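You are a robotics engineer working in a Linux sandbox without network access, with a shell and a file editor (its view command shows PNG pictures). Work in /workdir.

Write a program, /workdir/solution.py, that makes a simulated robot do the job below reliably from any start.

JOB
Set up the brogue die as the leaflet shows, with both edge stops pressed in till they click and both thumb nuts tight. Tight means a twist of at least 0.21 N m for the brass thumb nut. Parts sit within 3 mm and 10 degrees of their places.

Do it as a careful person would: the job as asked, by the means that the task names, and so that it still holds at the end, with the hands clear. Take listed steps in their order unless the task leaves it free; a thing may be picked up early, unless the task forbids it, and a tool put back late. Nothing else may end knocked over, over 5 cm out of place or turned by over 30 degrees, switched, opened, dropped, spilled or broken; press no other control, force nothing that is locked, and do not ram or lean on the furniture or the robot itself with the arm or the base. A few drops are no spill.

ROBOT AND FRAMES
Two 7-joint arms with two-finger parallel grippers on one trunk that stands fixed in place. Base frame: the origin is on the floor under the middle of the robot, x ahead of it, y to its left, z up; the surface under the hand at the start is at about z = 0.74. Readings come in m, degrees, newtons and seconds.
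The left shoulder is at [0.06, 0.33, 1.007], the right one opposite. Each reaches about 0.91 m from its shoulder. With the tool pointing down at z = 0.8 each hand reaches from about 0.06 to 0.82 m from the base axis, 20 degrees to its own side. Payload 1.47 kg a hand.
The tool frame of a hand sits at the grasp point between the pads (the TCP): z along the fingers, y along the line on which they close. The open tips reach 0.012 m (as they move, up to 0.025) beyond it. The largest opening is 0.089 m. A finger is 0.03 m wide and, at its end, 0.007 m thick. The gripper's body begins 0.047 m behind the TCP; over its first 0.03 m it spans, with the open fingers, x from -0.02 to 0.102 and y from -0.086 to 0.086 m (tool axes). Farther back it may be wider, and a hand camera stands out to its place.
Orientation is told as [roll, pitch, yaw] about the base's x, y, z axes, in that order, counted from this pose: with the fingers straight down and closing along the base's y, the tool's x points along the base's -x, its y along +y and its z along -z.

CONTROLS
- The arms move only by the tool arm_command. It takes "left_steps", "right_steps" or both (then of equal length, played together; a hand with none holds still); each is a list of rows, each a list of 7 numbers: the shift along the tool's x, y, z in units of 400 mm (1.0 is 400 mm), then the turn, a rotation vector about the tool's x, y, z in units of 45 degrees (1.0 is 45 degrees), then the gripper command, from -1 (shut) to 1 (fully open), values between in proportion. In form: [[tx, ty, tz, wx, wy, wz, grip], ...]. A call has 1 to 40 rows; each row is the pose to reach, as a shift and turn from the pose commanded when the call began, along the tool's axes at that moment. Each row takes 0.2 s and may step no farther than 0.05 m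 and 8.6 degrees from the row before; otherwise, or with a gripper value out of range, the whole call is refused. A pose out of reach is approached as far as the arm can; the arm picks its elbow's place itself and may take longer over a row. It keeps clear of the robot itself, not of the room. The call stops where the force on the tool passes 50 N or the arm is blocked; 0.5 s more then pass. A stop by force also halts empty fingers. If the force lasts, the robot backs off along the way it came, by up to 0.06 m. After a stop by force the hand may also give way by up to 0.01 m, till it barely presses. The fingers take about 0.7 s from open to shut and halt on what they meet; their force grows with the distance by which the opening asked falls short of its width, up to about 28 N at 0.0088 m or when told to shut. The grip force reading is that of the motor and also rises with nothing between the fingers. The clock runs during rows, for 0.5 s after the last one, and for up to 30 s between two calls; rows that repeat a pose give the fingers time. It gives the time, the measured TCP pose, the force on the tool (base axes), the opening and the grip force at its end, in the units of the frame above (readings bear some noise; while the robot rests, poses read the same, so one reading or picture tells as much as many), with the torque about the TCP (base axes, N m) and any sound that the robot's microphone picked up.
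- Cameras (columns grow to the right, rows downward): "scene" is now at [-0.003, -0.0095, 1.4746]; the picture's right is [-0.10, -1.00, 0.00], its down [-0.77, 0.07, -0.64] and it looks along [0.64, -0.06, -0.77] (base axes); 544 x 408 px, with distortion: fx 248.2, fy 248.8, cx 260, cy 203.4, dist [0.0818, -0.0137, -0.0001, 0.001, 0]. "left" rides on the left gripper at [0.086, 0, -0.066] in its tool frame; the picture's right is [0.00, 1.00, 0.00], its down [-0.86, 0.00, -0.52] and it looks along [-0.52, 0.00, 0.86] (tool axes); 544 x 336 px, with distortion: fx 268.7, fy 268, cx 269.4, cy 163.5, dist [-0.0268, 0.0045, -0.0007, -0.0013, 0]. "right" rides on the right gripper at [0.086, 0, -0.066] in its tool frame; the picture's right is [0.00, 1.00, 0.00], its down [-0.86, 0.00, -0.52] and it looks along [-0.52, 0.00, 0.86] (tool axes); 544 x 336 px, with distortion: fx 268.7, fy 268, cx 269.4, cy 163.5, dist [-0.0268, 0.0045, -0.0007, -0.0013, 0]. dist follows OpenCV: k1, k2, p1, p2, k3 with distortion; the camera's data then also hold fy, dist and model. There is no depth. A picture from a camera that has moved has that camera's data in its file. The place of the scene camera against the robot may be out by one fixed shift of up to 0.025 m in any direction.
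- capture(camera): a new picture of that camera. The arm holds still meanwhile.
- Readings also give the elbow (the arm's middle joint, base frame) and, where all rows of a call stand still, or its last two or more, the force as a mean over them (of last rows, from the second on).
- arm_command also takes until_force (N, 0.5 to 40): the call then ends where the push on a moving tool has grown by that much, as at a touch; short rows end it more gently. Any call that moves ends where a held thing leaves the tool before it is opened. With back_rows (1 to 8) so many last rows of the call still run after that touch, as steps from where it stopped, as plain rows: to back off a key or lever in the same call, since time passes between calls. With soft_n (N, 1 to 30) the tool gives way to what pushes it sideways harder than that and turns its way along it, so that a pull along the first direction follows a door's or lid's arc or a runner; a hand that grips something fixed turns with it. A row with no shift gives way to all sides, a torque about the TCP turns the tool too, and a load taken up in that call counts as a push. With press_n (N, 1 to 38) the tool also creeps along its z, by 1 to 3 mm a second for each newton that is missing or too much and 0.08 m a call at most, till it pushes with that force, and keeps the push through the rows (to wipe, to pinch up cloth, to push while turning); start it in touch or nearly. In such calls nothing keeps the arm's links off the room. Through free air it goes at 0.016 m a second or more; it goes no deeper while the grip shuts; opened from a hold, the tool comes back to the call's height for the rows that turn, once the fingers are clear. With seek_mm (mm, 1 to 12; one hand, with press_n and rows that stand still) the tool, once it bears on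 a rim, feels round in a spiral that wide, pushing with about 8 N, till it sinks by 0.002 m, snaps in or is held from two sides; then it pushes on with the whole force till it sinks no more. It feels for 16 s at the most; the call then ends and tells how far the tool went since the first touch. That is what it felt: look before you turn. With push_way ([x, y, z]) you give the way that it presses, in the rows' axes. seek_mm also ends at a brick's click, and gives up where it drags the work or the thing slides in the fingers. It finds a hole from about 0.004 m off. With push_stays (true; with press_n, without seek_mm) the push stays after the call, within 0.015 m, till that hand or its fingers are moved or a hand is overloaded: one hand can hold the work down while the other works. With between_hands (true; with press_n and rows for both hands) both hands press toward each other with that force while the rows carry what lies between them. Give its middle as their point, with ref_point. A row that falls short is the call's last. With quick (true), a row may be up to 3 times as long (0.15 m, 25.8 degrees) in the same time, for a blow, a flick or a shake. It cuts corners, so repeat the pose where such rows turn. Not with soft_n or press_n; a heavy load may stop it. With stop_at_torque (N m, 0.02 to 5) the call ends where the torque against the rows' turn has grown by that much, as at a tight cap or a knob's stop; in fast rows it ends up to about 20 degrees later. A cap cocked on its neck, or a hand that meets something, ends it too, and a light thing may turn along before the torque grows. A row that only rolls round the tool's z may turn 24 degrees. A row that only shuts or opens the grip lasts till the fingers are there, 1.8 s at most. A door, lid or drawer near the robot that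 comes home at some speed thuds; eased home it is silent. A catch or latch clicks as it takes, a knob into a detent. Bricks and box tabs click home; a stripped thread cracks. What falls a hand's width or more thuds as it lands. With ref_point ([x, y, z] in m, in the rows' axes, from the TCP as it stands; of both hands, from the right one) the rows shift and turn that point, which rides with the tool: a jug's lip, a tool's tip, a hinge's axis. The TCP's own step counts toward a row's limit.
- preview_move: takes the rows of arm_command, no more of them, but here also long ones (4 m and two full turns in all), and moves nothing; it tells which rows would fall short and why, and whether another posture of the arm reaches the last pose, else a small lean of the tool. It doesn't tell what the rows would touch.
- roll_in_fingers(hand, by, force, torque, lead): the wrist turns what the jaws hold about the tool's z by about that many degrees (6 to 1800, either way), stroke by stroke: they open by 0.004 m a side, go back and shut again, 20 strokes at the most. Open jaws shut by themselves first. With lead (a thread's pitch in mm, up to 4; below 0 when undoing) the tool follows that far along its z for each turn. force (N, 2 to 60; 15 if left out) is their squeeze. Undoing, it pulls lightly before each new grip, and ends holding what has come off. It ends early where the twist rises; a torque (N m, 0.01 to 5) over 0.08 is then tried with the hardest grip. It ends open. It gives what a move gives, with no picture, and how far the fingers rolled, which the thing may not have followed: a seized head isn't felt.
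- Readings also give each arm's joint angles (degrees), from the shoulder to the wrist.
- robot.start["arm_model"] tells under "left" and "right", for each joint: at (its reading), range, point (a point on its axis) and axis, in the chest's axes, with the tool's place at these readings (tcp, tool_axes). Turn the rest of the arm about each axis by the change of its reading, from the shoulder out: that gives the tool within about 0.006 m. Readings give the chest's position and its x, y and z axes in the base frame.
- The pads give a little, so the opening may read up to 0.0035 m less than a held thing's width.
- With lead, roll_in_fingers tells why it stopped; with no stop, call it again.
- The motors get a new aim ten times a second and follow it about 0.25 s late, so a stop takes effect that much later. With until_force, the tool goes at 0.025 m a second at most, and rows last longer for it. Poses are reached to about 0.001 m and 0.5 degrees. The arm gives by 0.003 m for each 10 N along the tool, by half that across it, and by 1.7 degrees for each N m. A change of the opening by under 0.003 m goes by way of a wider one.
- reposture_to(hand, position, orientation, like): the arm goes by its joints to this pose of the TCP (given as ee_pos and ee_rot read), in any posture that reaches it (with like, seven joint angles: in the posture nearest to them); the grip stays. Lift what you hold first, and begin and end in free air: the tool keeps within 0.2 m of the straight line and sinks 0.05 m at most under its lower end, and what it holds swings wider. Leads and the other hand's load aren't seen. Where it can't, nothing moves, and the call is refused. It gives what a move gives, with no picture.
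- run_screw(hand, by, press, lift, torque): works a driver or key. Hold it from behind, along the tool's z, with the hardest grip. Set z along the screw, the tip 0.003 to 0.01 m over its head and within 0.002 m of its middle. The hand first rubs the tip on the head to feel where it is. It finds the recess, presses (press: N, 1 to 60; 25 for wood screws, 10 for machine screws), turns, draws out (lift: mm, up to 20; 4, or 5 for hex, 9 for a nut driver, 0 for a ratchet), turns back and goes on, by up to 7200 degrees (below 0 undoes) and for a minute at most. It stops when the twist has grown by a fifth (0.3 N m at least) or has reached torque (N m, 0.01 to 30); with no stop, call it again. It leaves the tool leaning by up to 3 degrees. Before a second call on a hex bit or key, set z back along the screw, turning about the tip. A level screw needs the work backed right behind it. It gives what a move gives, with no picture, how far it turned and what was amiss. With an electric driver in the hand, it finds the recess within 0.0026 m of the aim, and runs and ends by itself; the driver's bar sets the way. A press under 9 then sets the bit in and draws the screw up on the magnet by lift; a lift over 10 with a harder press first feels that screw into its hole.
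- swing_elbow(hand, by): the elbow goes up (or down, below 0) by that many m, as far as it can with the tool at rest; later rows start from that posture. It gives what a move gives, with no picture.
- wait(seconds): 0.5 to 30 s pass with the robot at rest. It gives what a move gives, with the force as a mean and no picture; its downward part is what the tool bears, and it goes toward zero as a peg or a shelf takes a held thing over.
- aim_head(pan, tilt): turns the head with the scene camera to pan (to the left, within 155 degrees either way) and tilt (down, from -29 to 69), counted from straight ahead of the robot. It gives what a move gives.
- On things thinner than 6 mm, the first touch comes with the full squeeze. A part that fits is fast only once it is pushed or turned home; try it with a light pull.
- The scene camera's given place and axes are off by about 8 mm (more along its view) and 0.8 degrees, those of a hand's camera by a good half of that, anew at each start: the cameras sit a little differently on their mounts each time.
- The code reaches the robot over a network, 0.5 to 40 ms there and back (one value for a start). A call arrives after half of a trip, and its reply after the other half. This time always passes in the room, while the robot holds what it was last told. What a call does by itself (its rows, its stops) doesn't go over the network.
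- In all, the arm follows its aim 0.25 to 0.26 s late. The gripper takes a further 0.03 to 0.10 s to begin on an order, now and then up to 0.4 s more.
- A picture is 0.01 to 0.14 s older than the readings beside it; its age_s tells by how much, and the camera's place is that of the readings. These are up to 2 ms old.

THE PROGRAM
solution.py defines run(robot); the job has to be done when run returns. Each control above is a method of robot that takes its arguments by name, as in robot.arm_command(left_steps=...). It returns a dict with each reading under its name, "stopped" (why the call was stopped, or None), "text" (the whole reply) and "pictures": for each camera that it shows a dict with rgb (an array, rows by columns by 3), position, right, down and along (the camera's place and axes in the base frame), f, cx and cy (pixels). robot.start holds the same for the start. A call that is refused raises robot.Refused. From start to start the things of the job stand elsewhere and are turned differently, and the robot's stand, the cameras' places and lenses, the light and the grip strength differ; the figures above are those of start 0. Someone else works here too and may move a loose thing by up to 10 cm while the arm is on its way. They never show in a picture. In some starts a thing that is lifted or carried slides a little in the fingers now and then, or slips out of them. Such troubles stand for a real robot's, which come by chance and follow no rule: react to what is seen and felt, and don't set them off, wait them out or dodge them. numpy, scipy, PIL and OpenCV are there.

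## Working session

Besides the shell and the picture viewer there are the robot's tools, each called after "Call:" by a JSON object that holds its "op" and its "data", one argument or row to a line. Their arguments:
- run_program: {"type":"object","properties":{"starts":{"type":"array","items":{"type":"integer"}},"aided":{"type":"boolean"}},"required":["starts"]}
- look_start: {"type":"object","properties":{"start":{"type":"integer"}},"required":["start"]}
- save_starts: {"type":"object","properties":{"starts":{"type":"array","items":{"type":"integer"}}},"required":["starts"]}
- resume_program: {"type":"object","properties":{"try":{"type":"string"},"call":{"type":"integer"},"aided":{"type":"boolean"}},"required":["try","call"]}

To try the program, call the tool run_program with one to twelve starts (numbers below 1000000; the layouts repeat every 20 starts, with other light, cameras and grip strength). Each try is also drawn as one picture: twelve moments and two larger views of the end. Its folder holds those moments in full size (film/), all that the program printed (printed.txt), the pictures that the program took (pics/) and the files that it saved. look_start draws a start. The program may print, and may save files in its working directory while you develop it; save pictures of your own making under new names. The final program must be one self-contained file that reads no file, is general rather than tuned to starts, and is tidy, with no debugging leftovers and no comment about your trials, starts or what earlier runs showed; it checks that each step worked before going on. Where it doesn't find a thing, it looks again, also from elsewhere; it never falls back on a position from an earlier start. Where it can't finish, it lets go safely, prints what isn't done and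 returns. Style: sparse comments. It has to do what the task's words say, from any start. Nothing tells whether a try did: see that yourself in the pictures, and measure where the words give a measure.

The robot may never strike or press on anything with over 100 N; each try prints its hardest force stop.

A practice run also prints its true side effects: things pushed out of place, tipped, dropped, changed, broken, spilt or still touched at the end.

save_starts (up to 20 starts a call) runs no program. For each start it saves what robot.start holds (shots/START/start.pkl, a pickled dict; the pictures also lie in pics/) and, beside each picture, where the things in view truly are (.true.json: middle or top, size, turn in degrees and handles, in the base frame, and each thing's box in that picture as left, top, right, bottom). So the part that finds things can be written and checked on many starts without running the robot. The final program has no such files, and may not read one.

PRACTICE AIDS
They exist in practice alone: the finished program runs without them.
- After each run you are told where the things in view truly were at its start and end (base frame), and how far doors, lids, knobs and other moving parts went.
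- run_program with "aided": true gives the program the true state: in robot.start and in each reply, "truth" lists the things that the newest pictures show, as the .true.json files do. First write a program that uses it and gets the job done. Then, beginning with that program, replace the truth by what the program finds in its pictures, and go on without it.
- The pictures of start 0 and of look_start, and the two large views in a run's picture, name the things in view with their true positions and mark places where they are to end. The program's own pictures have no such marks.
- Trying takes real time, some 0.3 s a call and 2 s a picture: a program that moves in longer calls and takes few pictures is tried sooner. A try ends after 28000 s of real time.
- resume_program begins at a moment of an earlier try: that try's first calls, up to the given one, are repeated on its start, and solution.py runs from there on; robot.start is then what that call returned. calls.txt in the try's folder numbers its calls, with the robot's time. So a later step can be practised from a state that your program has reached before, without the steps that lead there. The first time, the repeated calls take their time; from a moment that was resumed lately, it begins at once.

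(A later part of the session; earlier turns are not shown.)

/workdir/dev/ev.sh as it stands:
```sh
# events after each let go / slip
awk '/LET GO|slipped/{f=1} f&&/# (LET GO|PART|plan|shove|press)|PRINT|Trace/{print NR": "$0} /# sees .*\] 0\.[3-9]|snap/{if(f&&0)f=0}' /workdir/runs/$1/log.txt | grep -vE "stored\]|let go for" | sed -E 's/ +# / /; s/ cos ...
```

```bash
cd /workdir; ls; ls runs | tail -20; wc -l src/*.py; sh dev/ev.sh 023_start81 | cut -c1-260 | tail -80
```

```text
dev
pics
runs
shots
solution.py
src
start0
021_start67
021_start68
021_start69
022_start63
022_start70
022_start71
022_start72
022_start73
022_start74
022_start75
022_start76
022_start77
022_start78
022_start79
023_start80
023_start81
023_start83
023_start86
023_start89
023_start93
   242 src/a_head.py
   154 src/b_view.py
    96 src/c_arm.py
   459 src/c_sight.py
   250 src/d_arm.py
   255 src/e_plan.py
   362 src/f_job.py
    67 src/x7.py
    27 src/x_drop.py
    33 src/x_hard.py
    23 src/x_lift.py
    55 src/x_scoop.py
    42 src/z_dbg.py
     9 src/z_end.py
  2074 total
135: LET GO small punch [-94. 229. 36.]
193: LET GO small punch [-38. 188. 36.]
209: PART small[-59,176,-9.8 tilt90 dir-155 s0.89 loose] (13, 44)
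213: plan lay left h25 l0 -> h-90 l0 [-210. 55. -32.]
228: PART small[-210,78,-31.8 tilt90 dir-93 s0.55 loose] (13, 44)
229: plan store left h87 l45 -> h60 l-45 [-95. 318. -14.]
279: LET GO small punch [-39. 276. 14.]
337: LET GO small punch [ 19. 275. 13.]
349: PART small[-6,274,-9.8 tilt90 dir179 s0.90 loose] (-13, 44)
350: plan store left h-1 l45 -> h60 l-45 [-95. 318. -14.]
397: LET GO large punch [-96. 277. 36.]
409: PART large[-84,256,-8.3 tilt90 dir-67 s0.95 loose] (0, -66)
410: plan lay left h-67 l0 -> h-90 l0 [-210. 104. -30.]
430: PART large[-209,80,-30.3 tilt90 dir-90 s1.00 loose] (0, -66)
431: plan store left h90 l45 -> h60 l-45 [-95. 274. -14.]
438: PRINT large punch: it slipped out of the fingers
449: PART large[-210,79,-30.3 tilt90 dir-93 s0.88 loose] (0, -66)
450: plan store left h87 l45 -> h60 l-45 [-95. 274. -14.]
547: PRINT diamond punch: the fingers did not shut on it
555: plan seat left h-90 l30 -> h-45 l30 [ -0. -88. 0.]
563: LET GO diamond punch [-96. 186. 12.]
577: plan store left h-0 l15 -> h-0 l15 [-95. 186. -14.]
608: plan store left h-0 l15 -> h-0 l15 [-95. 186. -14.]
626: plan store left h-0 l15 -> h-0 l15 [-95. 186. -14.]
633: PRINT diamond punch: it slipped out of the fingers
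686: plan store left h-0 l15 -> h-0 l15 [-95. 186. -14.]
743: plan store left h-0 l15 -> h-0 l15 [-95. 186. -14.]
815: plan store left h-0 l15 -> h-0 l15 [-95. 186. -14.]
883: plan store left h-0 l15 -> h-0 l15 [-95. 186. -14.]
952: plan store left h-0 l15 -> h-0 l15 [-95. 186. -14.]
1009: plan store left h-0 l15 -> h-0 l15 [-95. 186. -14.]
1079: plan store left h-0 l15 -> h-0 l15 [-95. 186. -14.]
1141: plan store left h-0 l15 -> h-0 l15 [-95. 186. -14.]
1200: plan store left h-0 l15 -> h-0 l15 [-95. 186. -14.]
1273: plan store left h-0 l15 -> h-0 l15 [-95. 186. -14.]
1339: plan store left h-0 l15 -> h-0 l15 [-95. 186. -14.]
1352: PRINT Stopped: a diamond punch could not be put in its place. Not done: diamond punch, edge stop, tightening the thumb nuts.
```

```bash
cd /workdir; cat src/f_job.py
```

```text
class Job:
    def __init__(self, robot):
        self.arms = [Arm(robot, "left"), Arm(robot, "right")]
        self.arms[1].other, self.arms[0].other = self.arms
        self.scene = None
        self.done = []
        self.plate_moved = False

    def nearer(self, point):
        return min(self.arms, key=lambda arm: apart(arm.shoulder, point))

    def calibrate(self, arm):
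        """Finds the die, and from several views of its holes the true place of the arm's camera."""
        for x, y, z in ((0.5, -0.04, 1.0), (0.52, 0.1 * arm.sign, 1.02), (0.52, -0.16 * arm.sign, 1.02),
                        (0.42, 0, 1.02), (0.6, 0, 0.98), (0.5, 0.28 * arm.sign, 1.02)):
            views = [arm.look_from(Frame([x, y, z], tool(0, 32)), "survey")]
            die = find_pattern(views[0], DIE_PATTERN, BENCH_Z - BENCH * MM, False)
            if die is None:
                continue
            plate = find_pattern(views[0], PLATE_PATTERN, die.origin[2] - 4 * MM, True)
            facing = arm.facing(die.origin)
            for x, y, z, turn, lean in ((-30, 0, 100, 25, 40), (-40, 10, 100, -35, 35), (-110, 0, 100, -80, 10),
                                        (-130, 30, 100, 0, 10), (-110, 30, 100, 75, 15), (-110, 40, 100, 140, 0)):
                pose = Frame(die.at(x, arm.sign * y, z), tool(facing + arm.sign * turn, lean))
                views.append(arm.look_from(pose, "cal"))
            solved = solve_mount(views, [die, plate] if plate else [die])
            if solved:
                arm.mount, (die, *_) = solved
                arm.wood = wood_colour(views, die)
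                return die
        raise Failed("the die was not found")

    def lookouts(self, near):
        """Pictures that cover the bench between them, those nearest to `near` first."""
        places = [self.scene.die.at(x, y, 0) for x in (10, -150) for y in (250, 80, -90, -260)]
        for place in sorted(places, key=lambda point: apart(point, near)):
            yield self.nearer(place).look_from(Frame(place + [-0.07, 0, 0.21], tool(0, 35)), "scan")

    def survey(self):
        """Notes what stands in the rack and the holder, and where the loose parts lie."""
        scene, die = self.scene, self.scene.die
        views = list(self.lookouts(die.at(0, 1000)))
        scene.parts += find_plate(scene, sorted(views, key=lambda view: apart(view.position, die.at(-120, 0)))[:2])
        for kind in (SMALL, LARGE, DIAMOND, STOP):
            finders = [Finder(scene, kind, [view]) for view in views]
            for hole in kind.store:
                part = Part(kind, die.within(*hole, BOARD), "stored")
                part.score = max(finder.score(part) for finder in finders)
                dbg("stored", _p(part))
                if part.score > SEEN / 2:
                    scene.parts.append(part)
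        for kind in (SPRING, NUT):
            found = [part for view in views for part in Finder(scene, kind, [view]).find(die.origin, 1)]
            for part in sorted(found, key=lambda part: -part.score):
                known = scene.of(kind)
                if all(apart(part.middle, other.middle) > 20 * MM for other in known):
                    dbg("survey", _p(part))
                    if part.score > SEEN and len(known) < len(kind.seats):
                        scene.parts.append(part)
        scene.note_clutter(views)

    def examine(self, kind, near, without):
        """The likeliest part at or close to `near`, measured in two close pictures."""
        for _ in range(2):
            arm = self.nearer(near)
            facing = arm.facing(near)
            views = []
            for side in (-1, 1):
                pose = Frame([*near[:2], max(near[2] + 0.1, CRUISE_Z + 0.04)], tool(facing, 35))
                pose = pose.moved(spin(UP * facing) @ [-55, side * 55, 0])
                pose = pose.moved(unit(pose.axes[:, 2] * [1, 1, 0]) * min(0, 0.61 - arm.stretch(pose)) / MM)
                views.append(arm.look_from(pose, "near"))
            found = (find_plate(self.scene, views) if kind is PLATE
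                     else Finder(self.scene, kind, views, without).find(near, 0.13))
            dbg("examine", *[_p(p) for p in found[:3]])
            found.sort(key=lambda part: 1.5 * apart(part.middle, near) - part.score)
            part = next((part for part in found if part.state != "seated"
                         or part.score > SEEN / 2 and self.is_seated(self.nearer(part.middle), part)), None)
            if part is None or part.state == "seated" or part.score < 0.7 * SEEN or apart(part.middle, near) < 35 * MM:
                break
            near = part.middle
        return part

    def sightings(self, kind, last):
        """What is seen where a part was `last` known to be, and then all over the bench."""
        near, tried = last.middle if last else self.scene.die.origin, []
        if last:
            yield self.examine(kind, near, last)
        for view in self.lookouts(near):
            guesses = (find_plate(self.scene, [view]) if kind is PLATE
                       else Finder(self.scene, kind, [view], last).find(near, 1))
            dbg("search", *[_p(p) for p in guesses[:3]])
            for guess in guesses[:2]:
                if guess.score > 0.8 * SEEN and all(apart(guess.middle, point) > 25 * MM for point in tried):
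                    tried.append(guess.middle)
                    yield self.examine(kind, guess.middle, last)

    def locate(self, kind, last):
        """Replaces what was known of a loose part by what is seen now."""
        best = None
        for part in filter(None, self.sightings(kind, last)):
            best = part if best is None or part.state == "seated" or part.score > best.score else best
            if best.state == "seated" or best.score > SEEN:
                break
        if best is None or best.score < SEEN / 2:
            raise Failed(f"a {kind.name} was not found")
        self.scene.parts = [part for part in self.scene.parts if part is not last] + [best]
        return best

    def sees(self, view, part):
        if part.kind is PLATE:
            top = part.frame.within(0, 0, PLATE.length / MM, 90)
            points, pixels = measure_holes(view, top, PLATE_PATTERN)
            dbg("sees plate holes", np.linalg.norm(view.pixels(top.world(points)) - pixels, axis=1).round(1))
            return (np.linalg.norm(view.pixels(top.world(points)) - pixels, axis=1) < 4).sum() >= 8
        score = Finder(self.scene, part.kind, [view], part).score(part)
        dbg("sees", _p(part), "%.2f" % score)
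        return score > SEEN / 2

    def view_of(self, arm, part):
        """A slanting picture of a part in the die."""
        die = self.scene.die
        x, y, z = die.local(part.middle) / MM
        pose = Frame(die.at(x - 125, y + arm.sign * 40, max(90, z + 65)), tool(die.yaw - arm.sign * 90, 30))
        return arm.look_from(pose, "check")

    @staticmethod
    def press_home(arm, stop):
        """Presses on an edge stop's top with the shut fingers; True if it clicks or is all the way in."""
        pose = stop.frame * hold_on(-UP, STOP.leans[0], STOP.length / MM, 0, 0)
        arm.grip(0)
        arm.travel(pose.raised(12), 1.0)
        arm.clicked = False
        arm.lower(22, 25)
        home = arm.clicked or abs(arm.pose.origin[2] - pose.origin[2]) < 2 * MM
        dbg("press", arm.clicked, (arm.pose.origin[2] - pose.origin[2]) / MM)
        arm.move(pose.raised(30), 8)
        return home

    def is_seated(self, arm, part):
        if part.kind is STOP:
            return self.press_home(arm, part)
        if part.kind is PLATE:
            seen = self.examine(PLATE, part.middle, part)
            return seen is not None and seen.tilt < 1.5 and np.linalg.norm(seen.middle - part.middle) < 3 * MM
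        return self.sees(self.view_of(arm, part), part)

    def take(self, plan):
        arm, part, pose = plan.arm, plan.part, plan.spun * plan.hold
        way = 35 * unit(pose.axes[:, 1] * pose.axes[2, 1] - UP)
        arm.opening = plan.opening
        arm.travel(pose.moved(-way), 1.0)
        part.state = "loose"
        exempt = part.kind.store or self.scene.doubt(part) or part.kind is PLATE and not part.stands
        if not exempt and not self.sees(arm.look("hover"), part):
            raise Mishap("it is no longer where it was")
        if not arm.push(way) and arm.pose.origin[2] > pose.origin[2] + 2.5 * MM:
            arm.move(pose.moved(-way), 8)
            raise Mishap("something is in the fingers' way")
        foot = arm.pose.local(plan.spun.origin) * [1, 0, 1]
        arm.grip(0)
        least = 0 if plan.purpose == "shift" else plan.width - 4.5 * MM
        if not max(2.5 * MM, least) < arm.width < plan.width + 2.5 * MM:
            arm.release(plan.opening)
            raise Mishap("the fingers did not shut on it")
        arm.load = foot
        if not arm.push(6 * UP, 12):
            arm.release(plan.opening)
            raise Mishap("it is stuck")

    def insert(self, plan, entry):
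        """Leads the held part into its hole or onto its stud; True if it went in."""
        arm, kind = plan.arm, plan.part.kind
        snag = min(kind.snag, plan.depth - 2)

        def sunk():
            return (entry.origin[2] - arm.pose.origin[2]) / MM

        arm.clicked = False
        arm.settle(entry.raised(25), 1.5, 0.4 if kind is PLATE else 1.0)
        if arm.lower(22):
            arm.settle(entry.raised(3), 0.6)
            arm.lower(3 + plan.depth + (3 if kind is PLATE else 0))
        for reach in (4, 7):
            if sunk() > snag:
                break
            if arm.seek(reach) and kind not in (SPRING, PLATE) or arm.clicked:
                return True
            if sunk() < snag:
                arm.move(Frame([*entry.origin[:2], arm.aim.origin[2] + 4 * MM], entry.axes), 8)
                arm.lower(4 + plan.depth - sunk())
        if kind is SPRING and sunk() > plan.depth + 3:
            arm.lower(plan.depth - sunk())
        return sunk() > 0.6 * snag

    def put(self, plan):
        arm, part = plan.arm, plan.part
        axes = plan.target.axes @ plan.hold.axes
        entry = Frame(plan.target.origin - axes @ arm.load, axes)
        arm.travel(entry.raised(25))
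        if plan.purpose in ("lay", "shift"):
            arm.lower(35, 4)
        elif not self.insert(plan, entry):
            raise Mishap("it did not go in")
        elif plan.purpose == "seat" and part.kind is STOP and not arm.clicked:
            arm.lower(10, 15)
        part.frame = plan.target
        arm.release(plan.width + release_gap(part.kind))

    def recover(self, plan):
        """Puts back what is still held; what fell is noted as lying under the hand."""
        arm, part = plan.arm, plan.part
        part.state = "loose"
        if arm.load is not None:
            with suppress(Mishap):
                if arm.width > 2.5 * MM:
                    arm.travel((plan.spun * plan.hold).raised(25), 1.0)
                    arm.lower(35, 4)
            x, y, _ = self.scene.die.local(arm.pose.world(arm.load)) / MM
            part.frame = self.scene.die.within(x, y, BOARD)
            arm.release(plan.opening)

    def carry(self, plan, seat=None):
        """Carries out the plan, and makes sure that a part that was to be seated is."""
        arm, part = plan.arm, plan.part
        try:
            self.take(plan)
            self.put(plan)
        except Mishap as mishap:
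            print(f"{part.kind.name}: {mishap}; looking again")
            self.scene.misses.append(Part(part.kind, part.frame))
            self.recover(plan)
            return
        if plan.purpose == "seat":
            part.frame = self.scene.home(part.kind, seat)
            if part.kind is STOP and arm.clicked or self.is_seated(arm, part):
                part.state = "seated"
            else:
                print(f"{part.kind.name}: it is not home; looking again")

    def shove(self, plan):
        arm, part = plan.arm, plan.part
        self.scene.misses.append(Part(part.kind, part.frame))
        arm.grip(0)
        arm.travel(plan.start.raised(35), 1.0)
        if arm.lower(35, 5) or arm.pose.origin[2] < plan.start.origin[2] + 2.5 * MM:
            arm.push(plan.shift, 6)
            part.frame = part.frame.moved((arm.pose.origin - plan.start.origin) * [1, 1, 0] / MM)
        arm.move(arm.aim.raised(35), 8)

    def uncover(self, kind):
        """Lays the plate aside, as a part may have rolled under it; False if that cannot help."""
        if self.plate_moved or kind in (PLATE, NUT):
            return False
        self.plate_moved = True
        plate = self.locate(PLATE, next(iter(self.scene.of(PLATE)), None))
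        plan = Planner(self.scene, self.arms, plate).plate_aside()
        if plan:
            self.carry(plan)
            self.locate(PLATE, plate)
        return bool(plan)

    def advance(self, part):
        """Takes the part a step nearer to its seat."""
        scene = self.scene
        beside_plate = any(plate.covers(part.middle, 25 * MM) for plate in scene.of(PLATE))
        if part.kind in PUNCHES and beside_plate and scene.doubt(part) and self.uncover(part.kind):
            return
        seat = min(scene.free_seats(part.kind), key=lambda seat: apart(scene.die.at(*seat), part.middle) > 5 * MM)
        dbg("PART", _p(part), seat)
        plan = Planner(scene, self.arms, part).plan(seat)
        if isinstance(plan, Shove):
            dbg("shove", plan.arm.side, _hl(plan.start), np.round(scene.die.local(plan.start.origin) / MM), np.round(plan.shift))
            self.shove(plan)
        elif plan:
            self.carry(plan, seat)
        else:
            scene.misses.append(Part(part.kind, part.frame))
            raise Mishap("it cannot be gripped where it seems to lie")

    def install(self, kind):
        """Fills all seats of the kind, keeping to one part till that is seated."""
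        scene, part = self.scene, None
        for _ in range(len(kind.seats) + SPARE_TRIES):
            if not scene.free_seats(kind):
                return
            if part is None or part.state == "seated":
                part = next(iter(sorted(scene.of(kind, "loose"), key=lambda part: part.middle[1])
                                 + scene.of(kind, "stored")), None)
            try:
                if part is None or part.state == "loose":
                    part = self.locate(kind, part)
                if part.state != "seated":
                    self.advance(part)
            except Mishap as mishap:
                print(f"{kind.name}: {mishap}; looking again")
            except Failed:
                if not self.uncover(kind):
                    raise
        if scene.free_seats(kind):
            raise Failed(f"a {kind.name} could not be put in its place")

    def tighten(self, nut):
        """Runs the nut down with the hand upright over it; True if it took the full twist at the plate."""
        die, arm = self.scene.die, self.nearer(nut.middle)
        rise = 4 + tip_reach(NUT.thickness)
        pose = Frame(nut.frame.origin, tool(arm.facing(nut.middle))).raised(rise)
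        lowest = die.at(0, 0, PLATE_TOP + rise - 1)[2]
        arm.opening = NUT.thickness + 10 * MM
        arm.travel(pose.raised(20), 0.7)
        tight = False
        for _ in range(6 if arm.lower(20) else 0):
            tight = arm.wring(TWIST) or arm.wring(LEAST_TWIST)
            if tight or arm.width < NUT.thickness / 2:
                break
            arm.roll(900)
            arm.move(Frame([*pose.origin[:2], max(arm.aim.origin[2], lowest)], pose.axes))
        arm.release(NUT.thickness + 10 * MM)
        x, y, _ = die.local(nut.middle) / MM
        nut.frame = die.within(x, y, PLATE_TOP)
        finder = Finder(self.scene, NUT, [self.view_of(arm, nut)], nut)
        down, up = (finder.score(Part(NUT, die.within(x, y, z))) for z in (PLATE_TOP, THREAD_START))
        dbg("nut down %.2f up %.2f" % (down, up), tight)
        return tight and down > max(up, SEEN / 2)

    def tighten_nuts(self):
        """Both in turn, and the first once more as the second may have eased it."""
        for _ in range(3):
            self.install(NUT)
            first, second = self.scene.of(NUT, "seated")
            with suppress(Mishap):
                slack = next((nut for nut in (first, second, first) if not self.tighten(nut)), None)
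                if slack is None:
                    return
                slack.state = "loose"
        raise Failed("a thumb nut did not come tight")

    def work(self):
        for arm in self.arms:
            arm.unfold()
            arm.park()
        right, left = (self.calibrate(arm) for arm in reversed(self.arms))
        self.scene = Scene(left.moved((right.origin - left.origin) / MM / 2, UP * wrap(right.yaw - left.yaw) / 2))
        self.survey()
        for kind in LEAFLET_ORDER:
            self.install(kind)
            self.done.append(kind)
        self.tighten_nuts()


def run(robot):
    robot = Counted(robot)
    job = _job[0] = Job(robot)
    try:
        job.work()
        print("The die is set up: punches in, edge stops clicked, plate on its springs, thumb nuts tight.")
    except (Failed, Mishap, robot.Refused) as trouble:
        left = [kind.name for kind in LEAFLET_ORDER if kind not in job.done] + ["tightening the thumb nuts"]
        print(f"Stopped: {trouble}. Not done: {', '.join(left)}.")
    for arm in job.arms:
        with suppress(Mishap, robot.Refused):
            arm.stand_down()
```

```bash
cd /workdir; awk 'NR>=1' runs/023_start81/log.txt | grep -n "" | sed -n '/diamond punch: the fingers did not shut/,$p' | head -5; grep -n "fingers did not shut" runs/023_start81/log.txt; cat runs/023_start81/printed.txt | tail -60 | cut -c1-200
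```

```text
547:PRINT diamond punch: the fingers did not shut on it; looking again
548:    441 l 15 t912 p 470.0,120.9,883.6 h-20 l35 e 0.3,-1.9,-1.4 a0.2 F 0.8,-0.3,0.1 T-0.02 w88.9/89.0 q59,30,-5,-13  
549:    pic 055 near
550:    443 l 6 t914 p 506.8,224.6,880.2 h-20 l35 e -0.4,-1.6,-4.8 a0.2 F 0.0,-0.1,0.8 T-0.01 w88.9/89.0 q8,70,-2,-67  
551:    444 l 3 t915 p 507.9,226.3,886.0 h-20 l35 e 0.7,0.1,1.0 a0.1 F 0.1,-0.2,0.5 T0.01 w88.9/89.0 q9,63,-1,-61  
547:PRINT diamond punch: the fingers did not shut on it; looking again
small punch: let go for practice; looking again
small punch: let go for practice; looking again
small punch: let go for practice; looking again
small punch: let go for practice; looking again
large punch: let go for practice; looking again
large punch: it slipped out of the fingers; looking again
diamond punch: the fingers did not shut on it; looking again
diamond punch: let go for practice; looking again
diamond punch: it slipped out of the fingers; looking again
Stopped: a diamond punch could not be put in its place. Not done: diamond punch, edge stop, tightening the thumb nuts.
```

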